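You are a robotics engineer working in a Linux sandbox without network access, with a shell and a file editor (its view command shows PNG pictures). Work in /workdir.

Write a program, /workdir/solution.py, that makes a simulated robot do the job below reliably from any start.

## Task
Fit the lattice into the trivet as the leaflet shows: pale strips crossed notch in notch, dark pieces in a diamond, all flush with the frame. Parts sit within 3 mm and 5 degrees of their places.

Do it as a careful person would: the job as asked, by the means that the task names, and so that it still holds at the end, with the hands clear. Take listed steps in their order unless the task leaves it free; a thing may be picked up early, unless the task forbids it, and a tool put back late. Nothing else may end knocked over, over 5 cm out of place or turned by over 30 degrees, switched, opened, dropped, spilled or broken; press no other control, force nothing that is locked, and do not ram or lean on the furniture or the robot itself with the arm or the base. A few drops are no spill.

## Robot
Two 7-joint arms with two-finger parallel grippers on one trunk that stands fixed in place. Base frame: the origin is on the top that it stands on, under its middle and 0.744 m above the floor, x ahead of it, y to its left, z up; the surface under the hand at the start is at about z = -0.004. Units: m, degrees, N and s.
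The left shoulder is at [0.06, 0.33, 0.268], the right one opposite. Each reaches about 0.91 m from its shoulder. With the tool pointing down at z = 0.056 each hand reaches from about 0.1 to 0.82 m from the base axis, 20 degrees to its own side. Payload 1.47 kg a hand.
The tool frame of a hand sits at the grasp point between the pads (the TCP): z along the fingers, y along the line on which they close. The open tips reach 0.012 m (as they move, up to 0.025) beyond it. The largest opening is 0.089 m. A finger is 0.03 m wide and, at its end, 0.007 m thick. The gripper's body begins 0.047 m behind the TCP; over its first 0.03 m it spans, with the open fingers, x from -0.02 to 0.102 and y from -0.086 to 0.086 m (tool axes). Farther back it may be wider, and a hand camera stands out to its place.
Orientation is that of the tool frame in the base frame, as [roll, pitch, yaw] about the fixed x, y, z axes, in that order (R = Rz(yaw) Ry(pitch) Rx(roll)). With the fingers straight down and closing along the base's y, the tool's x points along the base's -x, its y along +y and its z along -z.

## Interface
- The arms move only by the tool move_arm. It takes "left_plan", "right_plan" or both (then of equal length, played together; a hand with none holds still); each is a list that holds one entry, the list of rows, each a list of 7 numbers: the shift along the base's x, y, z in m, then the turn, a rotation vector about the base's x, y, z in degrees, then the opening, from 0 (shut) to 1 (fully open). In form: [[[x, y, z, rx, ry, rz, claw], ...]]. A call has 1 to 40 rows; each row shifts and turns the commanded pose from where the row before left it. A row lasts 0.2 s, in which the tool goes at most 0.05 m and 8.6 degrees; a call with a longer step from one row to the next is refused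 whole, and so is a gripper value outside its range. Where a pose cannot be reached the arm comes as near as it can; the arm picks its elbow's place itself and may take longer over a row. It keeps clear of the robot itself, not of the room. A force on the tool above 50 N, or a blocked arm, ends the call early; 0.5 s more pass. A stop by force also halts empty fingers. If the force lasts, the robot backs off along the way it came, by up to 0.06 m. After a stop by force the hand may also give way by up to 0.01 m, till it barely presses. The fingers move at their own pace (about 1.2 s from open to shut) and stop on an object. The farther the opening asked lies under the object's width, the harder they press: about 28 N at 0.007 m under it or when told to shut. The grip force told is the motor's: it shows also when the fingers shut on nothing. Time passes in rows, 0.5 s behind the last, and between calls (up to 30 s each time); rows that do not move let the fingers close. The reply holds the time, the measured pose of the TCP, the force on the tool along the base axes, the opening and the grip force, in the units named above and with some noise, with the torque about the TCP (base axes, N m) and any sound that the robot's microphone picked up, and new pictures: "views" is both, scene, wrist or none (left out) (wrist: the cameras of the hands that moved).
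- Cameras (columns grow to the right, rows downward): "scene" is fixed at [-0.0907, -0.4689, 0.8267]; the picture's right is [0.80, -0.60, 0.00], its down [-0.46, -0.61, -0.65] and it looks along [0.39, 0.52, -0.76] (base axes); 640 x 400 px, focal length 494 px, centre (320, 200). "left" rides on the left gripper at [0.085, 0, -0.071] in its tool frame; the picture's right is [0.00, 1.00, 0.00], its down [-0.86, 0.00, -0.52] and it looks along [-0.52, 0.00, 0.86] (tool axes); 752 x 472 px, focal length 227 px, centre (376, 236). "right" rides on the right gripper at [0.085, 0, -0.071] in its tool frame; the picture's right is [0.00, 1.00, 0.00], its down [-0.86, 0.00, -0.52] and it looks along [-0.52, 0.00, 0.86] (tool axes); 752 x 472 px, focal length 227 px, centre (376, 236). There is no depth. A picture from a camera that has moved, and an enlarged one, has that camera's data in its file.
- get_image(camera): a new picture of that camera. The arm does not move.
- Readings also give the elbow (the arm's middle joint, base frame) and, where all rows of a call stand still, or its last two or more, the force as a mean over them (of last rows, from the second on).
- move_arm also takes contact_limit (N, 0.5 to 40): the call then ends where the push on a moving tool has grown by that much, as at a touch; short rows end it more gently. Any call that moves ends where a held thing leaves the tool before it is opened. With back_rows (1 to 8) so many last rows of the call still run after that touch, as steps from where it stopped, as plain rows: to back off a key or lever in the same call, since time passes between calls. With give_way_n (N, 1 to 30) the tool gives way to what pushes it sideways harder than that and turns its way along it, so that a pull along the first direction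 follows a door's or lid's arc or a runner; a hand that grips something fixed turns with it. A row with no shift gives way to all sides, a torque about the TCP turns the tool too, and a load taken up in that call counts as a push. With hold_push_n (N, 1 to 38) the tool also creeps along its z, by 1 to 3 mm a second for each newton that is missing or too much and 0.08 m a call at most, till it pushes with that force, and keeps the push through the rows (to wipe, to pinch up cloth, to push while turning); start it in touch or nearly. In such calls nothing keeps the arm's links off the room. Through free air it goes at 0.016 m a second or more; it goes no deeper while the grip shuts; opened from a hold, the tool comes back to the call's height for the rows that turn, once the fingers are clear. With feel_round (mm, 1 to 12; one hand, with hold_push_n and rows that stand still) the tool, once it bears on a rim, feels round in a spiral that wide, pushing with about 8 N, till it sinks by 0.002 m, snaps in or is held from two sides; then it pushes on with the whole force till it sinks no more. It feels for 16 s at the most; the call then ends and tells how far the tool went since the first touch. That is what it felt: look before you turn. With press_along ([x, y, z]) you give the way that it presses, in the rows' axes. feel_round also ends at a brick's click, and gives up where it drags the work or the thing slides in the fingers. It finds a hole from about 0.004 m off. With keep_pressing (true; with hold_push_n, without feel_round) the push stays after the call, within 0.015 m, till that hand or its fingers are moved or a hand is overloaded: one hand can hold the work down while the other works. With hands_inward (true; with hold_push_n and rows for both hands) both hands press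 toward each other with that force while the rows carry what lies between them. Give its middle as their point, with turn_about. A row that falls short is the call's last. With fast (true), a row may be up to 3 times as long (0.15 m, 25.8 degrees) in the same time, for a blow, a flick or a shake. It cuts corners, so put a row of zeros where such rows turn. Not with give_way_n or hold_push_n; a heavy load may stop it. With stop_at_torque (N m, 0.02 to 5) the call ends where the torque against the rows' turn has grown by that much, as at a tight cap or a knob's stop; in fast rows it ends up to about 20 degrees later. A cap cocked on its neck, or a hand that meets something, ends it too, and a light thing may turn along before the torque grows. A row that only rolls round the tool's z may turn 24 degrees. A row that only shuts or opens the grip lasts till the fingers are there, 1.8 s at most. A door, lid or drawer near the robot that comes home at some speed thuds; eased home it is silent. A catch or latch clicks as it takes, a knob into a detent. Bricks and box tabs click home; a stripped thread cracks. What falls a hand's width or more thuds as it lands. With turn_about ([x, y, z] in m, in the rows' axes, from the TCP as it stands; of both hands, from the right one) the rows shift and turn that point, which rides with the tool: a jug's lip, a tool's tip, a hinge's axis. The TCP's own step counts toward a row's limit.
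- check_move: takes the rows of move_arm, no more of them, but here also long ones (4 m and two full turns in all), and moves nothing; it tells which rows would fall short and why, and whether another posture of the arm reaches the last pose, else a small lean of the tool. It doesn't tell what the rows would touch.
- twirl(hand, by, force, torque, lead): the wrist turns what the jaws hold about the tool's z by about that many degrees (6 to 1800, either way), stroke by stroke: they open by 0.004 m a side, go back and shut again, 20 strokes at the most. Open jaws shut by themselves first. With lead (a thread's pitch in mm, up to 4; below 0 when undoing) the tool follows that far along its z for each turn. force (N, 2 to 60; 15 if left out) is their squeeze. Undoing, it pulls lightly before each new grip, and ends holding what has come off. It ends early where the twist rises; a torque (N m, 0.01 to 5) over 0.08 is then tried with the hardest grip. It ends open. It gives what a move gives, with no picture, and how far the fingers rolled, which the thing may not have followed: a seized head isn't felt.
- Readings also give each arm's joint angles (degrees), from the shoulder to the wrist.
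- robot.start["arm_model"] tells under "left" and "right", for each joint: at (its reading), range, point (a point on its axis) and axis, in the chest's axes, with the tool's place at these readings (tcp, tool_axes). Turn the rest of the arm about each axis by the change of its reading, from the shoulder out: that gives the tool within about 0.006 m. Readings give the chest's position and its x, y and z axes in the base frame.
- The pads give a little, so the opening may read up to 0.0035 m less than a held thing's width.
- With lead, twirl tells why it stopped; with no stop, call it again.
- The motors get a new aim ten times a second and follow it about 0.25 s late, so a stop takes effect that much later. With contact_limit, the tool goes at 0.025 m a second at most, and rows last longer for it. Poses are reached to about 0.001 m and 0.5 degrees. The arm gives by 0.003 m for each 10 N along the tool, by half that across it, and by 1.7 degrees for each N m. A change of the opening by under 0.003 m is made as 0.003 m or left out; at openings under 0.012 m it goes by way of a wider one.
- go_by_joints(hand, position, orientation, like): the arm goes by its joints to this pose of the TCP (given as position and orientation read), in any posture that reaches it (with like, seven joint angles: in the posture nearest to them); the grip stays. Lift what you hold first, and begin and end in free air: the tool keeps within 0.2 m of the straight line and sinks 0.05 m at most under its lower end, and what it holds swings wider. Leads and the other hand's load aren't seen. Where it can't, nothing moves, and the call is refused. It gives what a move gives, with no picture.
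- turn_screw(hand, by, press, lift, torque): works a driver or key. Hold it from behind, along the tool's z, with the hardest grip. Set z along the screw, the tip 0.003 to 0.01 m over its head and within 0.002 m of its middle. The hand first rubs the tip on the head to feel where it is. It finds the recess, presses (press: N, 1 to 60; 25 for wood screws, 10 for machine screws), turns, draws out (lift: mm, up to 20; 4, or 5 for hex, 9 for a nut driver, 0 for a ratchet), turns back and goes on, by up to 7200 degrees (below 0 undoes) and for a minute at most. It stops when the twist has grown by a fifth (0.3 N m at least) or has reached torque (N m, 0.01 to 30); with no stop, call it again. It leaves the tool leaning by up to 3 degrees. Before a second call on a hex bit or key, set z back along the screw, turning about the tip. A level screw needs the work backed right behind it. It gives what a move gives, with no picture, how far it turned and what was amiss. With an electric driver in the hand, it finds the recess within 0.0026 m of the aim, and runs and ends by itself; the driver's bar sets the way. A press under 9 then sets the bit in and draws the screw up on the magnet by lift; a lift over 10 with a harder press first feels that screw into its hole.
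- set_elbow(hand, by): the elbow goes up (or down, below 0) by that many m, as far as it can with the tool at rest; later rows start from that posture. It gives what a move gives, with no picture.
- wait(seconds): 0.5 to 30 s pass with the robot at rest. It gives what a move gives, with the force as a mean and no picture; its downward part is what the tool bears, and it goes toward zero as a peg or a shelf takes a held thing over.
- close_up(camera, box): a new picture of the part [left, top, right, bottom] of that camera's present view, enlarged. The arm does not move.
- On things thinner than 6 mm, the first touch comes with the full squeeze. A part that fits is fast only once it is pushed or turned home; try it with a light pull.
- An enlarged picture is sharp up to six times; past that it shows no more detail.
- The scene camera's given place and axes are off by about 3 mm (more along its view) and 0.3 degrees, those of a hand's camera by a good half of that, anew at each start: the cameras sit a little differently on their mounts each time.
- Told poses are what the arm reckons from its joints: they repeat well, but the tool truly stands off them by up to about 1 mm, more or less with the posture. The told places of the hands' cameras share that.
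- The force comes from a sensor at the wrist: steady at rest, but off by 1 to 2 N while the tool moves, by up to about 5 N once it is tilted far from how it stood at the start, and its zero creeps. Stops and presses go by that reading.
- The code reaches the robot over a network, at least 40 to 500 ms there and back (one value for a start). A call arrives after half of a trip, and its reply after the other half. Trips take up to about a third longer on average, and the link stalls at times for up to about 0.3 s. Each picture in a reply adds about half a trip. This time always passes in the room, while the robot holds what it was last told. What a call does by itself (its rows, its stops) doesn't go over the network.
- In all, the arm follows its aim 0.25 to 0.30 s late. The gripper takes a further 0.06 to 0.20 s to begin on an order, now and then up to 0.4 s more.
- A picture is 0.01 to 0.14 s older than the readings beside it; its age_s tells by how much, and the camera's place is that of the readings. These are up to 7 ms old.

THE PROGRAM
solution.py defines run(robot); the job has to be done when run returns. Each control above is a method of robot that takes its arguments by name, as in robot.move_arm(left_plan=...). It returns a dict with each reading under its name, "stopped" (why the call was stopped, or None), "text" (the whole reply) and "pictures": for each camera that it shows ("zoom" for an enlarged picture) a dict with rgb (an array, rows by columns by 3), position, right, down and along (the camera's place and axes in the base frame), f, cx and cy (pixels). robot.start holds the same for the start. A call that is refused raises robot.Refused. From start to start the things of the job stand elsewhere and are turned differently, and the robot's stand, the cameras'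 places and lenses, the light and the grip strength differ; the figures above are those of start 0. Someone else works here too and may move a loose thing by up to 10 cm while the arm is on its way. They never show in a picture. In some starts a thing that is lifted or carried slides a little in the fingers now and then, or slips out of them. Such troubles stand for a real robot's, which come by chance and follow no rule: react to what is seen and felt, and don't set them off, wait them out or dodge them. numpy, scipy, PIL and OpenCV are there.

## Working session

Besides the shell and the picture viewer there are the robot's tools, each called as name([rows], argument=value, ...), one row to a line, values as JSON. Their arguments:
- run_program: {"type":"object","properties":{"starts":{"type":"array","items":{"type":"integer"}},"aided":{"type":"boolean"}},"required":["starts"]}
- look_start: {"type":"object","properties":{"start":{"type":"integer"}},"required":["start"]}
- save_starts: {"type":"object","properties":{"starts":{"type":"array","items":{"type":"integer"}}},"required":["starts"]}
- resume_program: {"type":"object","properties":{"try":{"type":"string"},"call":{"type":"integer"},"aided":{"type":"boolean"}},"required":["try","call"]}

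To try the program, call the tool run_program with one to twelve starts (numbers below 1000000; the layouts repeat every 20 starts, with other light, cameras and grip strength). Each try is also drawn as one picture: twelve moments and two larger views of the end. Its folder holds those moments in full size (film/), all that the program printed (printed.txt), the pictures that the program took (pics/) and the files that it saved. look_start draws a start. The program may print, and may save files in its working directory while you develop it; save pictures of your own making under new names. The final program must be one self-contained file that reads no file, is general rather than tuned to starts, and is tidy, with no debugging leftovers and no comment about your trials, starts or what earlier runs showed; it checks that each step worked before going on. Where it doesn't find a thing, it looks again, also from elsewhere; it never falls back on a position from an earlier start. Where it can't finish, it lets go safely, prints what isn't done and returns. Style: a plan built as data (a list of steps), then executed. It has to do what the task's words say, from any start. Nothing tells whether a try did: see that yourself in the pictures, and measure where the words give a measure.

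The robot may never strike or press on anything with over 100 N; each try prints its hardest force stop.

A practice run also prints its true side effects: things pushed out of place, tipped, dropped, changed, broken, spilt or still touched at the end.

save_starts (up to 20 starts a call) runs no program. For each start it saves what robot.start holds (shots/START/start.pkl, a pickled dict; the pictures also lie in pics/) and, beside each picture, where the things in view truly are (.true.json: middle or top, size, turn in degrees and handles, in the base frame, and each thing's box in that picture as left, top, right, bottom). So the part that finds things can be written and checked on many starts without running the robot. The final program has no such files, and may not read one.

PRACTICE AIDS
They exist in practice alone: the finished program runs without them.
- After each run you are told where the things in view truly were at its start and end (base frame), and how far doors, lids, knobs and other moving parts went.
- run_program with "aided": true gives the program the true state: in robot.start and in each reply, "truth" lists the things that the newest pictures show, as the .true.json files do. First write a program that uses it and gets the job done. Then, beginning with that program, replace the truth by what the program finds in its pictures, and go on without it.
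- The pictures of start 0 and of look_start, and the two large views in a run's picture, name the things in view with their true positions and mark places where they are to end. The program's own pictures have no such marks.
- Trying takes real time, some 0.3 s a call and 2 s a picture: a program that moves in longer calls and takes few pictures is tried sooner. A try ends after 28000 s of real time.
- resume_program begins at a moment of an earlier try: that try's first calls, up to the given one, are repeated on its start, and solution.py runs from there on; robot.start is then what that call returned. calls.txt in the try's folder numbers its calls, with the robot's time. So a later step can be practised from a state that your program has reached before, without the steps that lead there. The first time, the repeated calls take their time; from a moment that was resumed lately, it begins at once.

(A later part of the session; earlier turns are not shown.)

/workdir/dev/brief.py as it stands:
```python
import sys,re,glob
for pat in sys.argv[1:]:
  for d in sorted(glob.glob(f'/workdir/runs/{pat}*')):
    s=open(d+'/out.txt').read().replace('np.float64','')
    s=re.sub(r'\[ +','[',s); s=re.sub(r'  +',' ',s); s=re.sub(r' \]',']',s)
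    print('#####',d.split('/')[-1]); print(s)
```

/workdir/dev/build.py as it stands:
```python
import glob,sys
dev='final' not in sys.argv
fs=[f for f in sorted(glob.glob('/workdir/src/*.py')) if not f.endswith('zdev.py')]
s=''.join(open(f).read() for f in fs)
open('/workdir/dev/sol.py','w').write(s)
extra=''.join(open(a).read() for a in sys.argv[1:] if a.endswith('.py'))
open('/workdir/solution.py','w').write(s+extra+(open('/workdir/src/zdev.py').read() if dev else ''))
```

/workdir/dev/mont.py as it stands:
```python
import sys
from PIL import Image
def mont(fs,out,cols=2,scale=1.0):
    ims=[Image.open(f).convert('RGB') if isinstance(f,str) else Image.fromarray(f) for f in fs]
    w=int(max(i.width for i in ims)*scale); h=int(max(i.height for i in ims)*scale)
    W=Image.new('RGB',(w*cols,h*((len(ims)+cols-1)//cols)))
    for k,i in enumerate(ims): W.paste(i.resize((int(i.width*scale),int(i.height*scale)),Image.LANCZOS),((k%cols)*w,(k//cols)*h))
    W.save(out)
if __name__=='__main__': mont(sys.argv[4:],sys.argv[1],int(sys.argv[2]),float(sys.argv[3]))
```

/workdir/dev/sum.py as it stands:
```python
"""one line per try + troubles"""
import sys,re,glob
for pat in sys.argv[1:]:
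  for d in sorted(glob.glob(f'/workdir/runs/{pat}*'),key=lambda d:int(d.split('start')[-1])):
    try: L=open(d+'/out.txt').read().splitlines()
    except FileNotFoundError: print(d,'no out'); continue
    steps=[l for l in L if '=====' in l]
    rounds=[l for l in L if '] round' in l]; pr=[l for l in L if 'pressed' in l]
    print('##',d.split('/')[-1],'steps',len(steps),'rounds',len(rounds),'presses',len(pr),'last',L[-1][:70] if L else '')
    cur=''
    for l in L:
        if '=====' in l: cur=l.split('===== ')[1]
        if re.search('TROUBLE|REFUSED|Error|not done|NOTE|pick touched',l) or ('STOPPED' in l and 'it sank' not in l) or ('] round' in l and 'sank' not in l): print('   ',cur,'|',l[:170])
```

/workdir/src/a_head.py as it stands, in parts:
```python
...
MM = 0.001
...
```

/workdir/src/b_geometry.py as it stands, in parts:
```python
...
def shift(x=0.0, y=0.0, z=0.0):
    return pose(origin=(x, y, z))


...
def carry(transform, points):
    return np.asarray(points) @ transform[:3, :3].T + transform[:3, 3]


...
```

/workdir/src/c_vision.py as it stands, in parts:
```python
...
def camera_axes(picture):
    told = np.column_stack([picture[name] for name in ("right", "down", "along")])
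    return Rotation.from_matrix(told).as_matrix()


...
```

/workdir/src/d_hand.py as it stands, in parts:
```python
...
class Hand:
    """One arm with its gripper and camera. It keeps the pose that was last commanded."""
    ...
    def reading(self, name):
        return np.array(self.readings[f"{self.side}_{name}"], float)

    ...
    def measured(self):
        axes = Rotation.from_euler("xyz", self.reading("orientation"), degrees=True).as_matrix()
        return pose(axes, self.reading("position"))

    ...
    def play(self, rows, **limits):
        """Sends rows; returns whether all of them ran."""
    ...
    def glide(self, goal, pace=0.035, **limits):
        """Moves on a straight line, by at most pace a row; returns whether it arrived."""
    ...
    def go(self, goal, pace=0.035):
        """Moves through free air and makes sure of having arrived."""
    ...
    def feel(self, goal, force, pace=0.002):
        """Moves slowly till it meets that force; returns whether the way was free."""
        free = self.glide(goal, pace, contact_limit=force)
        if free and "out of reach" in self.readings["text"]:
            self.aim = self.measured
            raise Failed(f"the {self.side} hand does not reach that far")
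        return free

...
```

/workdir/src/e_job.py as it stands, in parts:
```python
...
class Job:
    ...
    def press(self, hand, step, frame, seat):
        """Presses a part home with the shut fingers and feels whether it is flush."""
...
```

run_program(starts=[1,32])

```text
start 1: the program ran to its end; ended at 998 s after 555 calls; force stops 1, the hardest at 50 N; side effects: none; picture: runs/018_start1/film.png
truly, at the start (base frame, m): notched strip middle [0.336, 0.171, 0.02], turned -6.0 degrees; notched strip middle [0.346, 0.266, 0.02], turned -6.0 degrees; notched strip middle [0.33, 0.142, 0.018], turned 180.0 degrees; notched strip middle [0.349, 0.297, 0.02], turned -6.0 degrees; notched strip middle [0.342, 0.234, 0.02], turned -6.0 degrees; notched strip middle [0.352, 0.329, 0.02], turned -6.0 degrees; pointed piece middle [0.255, -0.13, 0.018], turned 165.0 degrees; pointed piece middle [0.421, -0.218, 0.018], turned 103.0 degrees; pointed piece middle [0.412, -0.32, 0.018], turned 49.0 degrees; pointed piece middle [0.422, -0.271, 0.018], turned -172.0 degrees; pointed piece middle [0.307, -0.161, 0.018], turned -105.0 degrees; pointed piece middle [0.435, -0.152, 0.018], turned 111.0 degrees; pointed piece middle [0.225, -0.356, 0.018], turned 71.0 degrees; pointed piece middle [0.343, -0.372, 0.018], turned 149.0 degrees; lattice frame middle [0.319, 0.008, 0.02], turned -96.0 degrees; lattice trivet leaflet middle [0.605, 0.01, 0.13], turned -95.0 degrees
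truly, at the end (base frame, m): notched strip middle [0.32, 0.008, 0.023], turned -96.0 degrees; notched strip middle [0.315, -0.038, 0.023], turned -6.0 degrees; notched strip middle [0.366, 0.003, 0.023], turned 84.0 degrees; notched strip middle [0.324, 0.054, 0.023], turned -6.0 degrees; notched strip middle [0.273, 0.013, 0.023], turned -96.0 degrees; notched strip middle [0.32, 0.008, 0.023], turned -6.0 degrees; pointed piece middle [0.35, 0.075, 0.023], turned -51.0 degrees; pointed piece middle [0.421, -0.218, 0.018], turned 103.0 degrees; pointed piece middle [0.413, -0.32, 0.018], turned 49.0 degrees; pointed piece middle [0.423, -0.271, 0.018], turned -172.0 degrees; pointed piece middle [0.392, 0.024, 0.023], turned -51.0 degrees; pointed piece middle [0.436, -0.152, 0.018], turned 111.0 degrees; pointed piece middle [0.226, -0.356, 0.018], turned 71.0 degrees; pointed piece middle [0.343, -0.372, 0.018], turned 149.0 degrees

start 32: the program ran to its end; ended at 951 s after 513 calls; force stops 0; side effects: none; picture: runs/018_start32/film.png
truly, at the start (base frame, m): notched strip middle [0.389, 0.135, 0.018], turned -6.0 degrees; notched strip middle [0.399, 0.234, 0.018], turned -6.0 degrees; notched strip middle [0.392, 0.168, 0.018], turned -6.0 degrees; notched strip middle [0.402, 0.267, 0.018], turned -6.0 degrees; notched strip middle [0.396, 0.201, 0.018], turned -6.0 degrees; notched strip middle [0.405, 0.3, 0.018], turned -6.0 degrees; pointed piece middle [0.31, -0.215, 0.018], turned -6.0 degrees; pointed piece middle [0.488, -0.215, 0.016], turned 125.0 degrees; pointed piece middle [0.306, -0.375, 0.01], turned 47.0 degrees; pointed piece middle [0.376, -0.368, 0.016], turned -6.0 degrees; pointed piece middle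 [0.407, -0.225, 0.018], turned -6.0 degrees; pointed piece middle [0.29, -0.161, 0.016], turned 173.0 degrees; pointed piece middle [0.476, -0.333, 0.016], turned 46.0 degrees; pointed piece middle [0.442, -0.398, 0.016], turned 170.0 degrees; lattice frame middle [0.372, -0.035, 0.019], turned -96.0 degrees; blue jig board middle [0.372, -0.035, 0.007], turned -96.0 degrees
truly, at the end (base frame, m): notched strip middle [0.421, -0.039, 0.021], turned -96.0 degrees; notched strip middle [0.367, -0.083, 0.021], turned -6.0 degrees; notched strip middle [0.372, -0.035, 0.021], turned -96.0 degrees; notched strip middle [0.372, -0.034, 0.021], turned -6.0 degrees; notched strip middle [0.324, -0.03, 0.021], turned -96.0 degrees; notched strip middle [0.377, 0.014, 0.021], turned -6.0 degrees; pointed piece middle [0.404, 0.036, 0.021], turned 130.0 degrees; pointed piece middle [0.488, -0.214, 0.016], turned 125.0 degrees; pointed piece middle [0.306, -0.375, 0.01], turned 47.0 degrees; pointed piece middle [0.376, -0.367, 0.016], turned -6.0 degrees; pointed piece middle [0.448, -0.017, 0.021], turned -50.0 degrees; pointed piece middle [0.291, -0.16, 0.016], turned 173.0 degrees; pointed piece middle [0.476, -0.333, 0.016], turned 46.0 degrees; pointed piece middle [0.443, -0.398, 0.016], turned 170.0 degrees
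```

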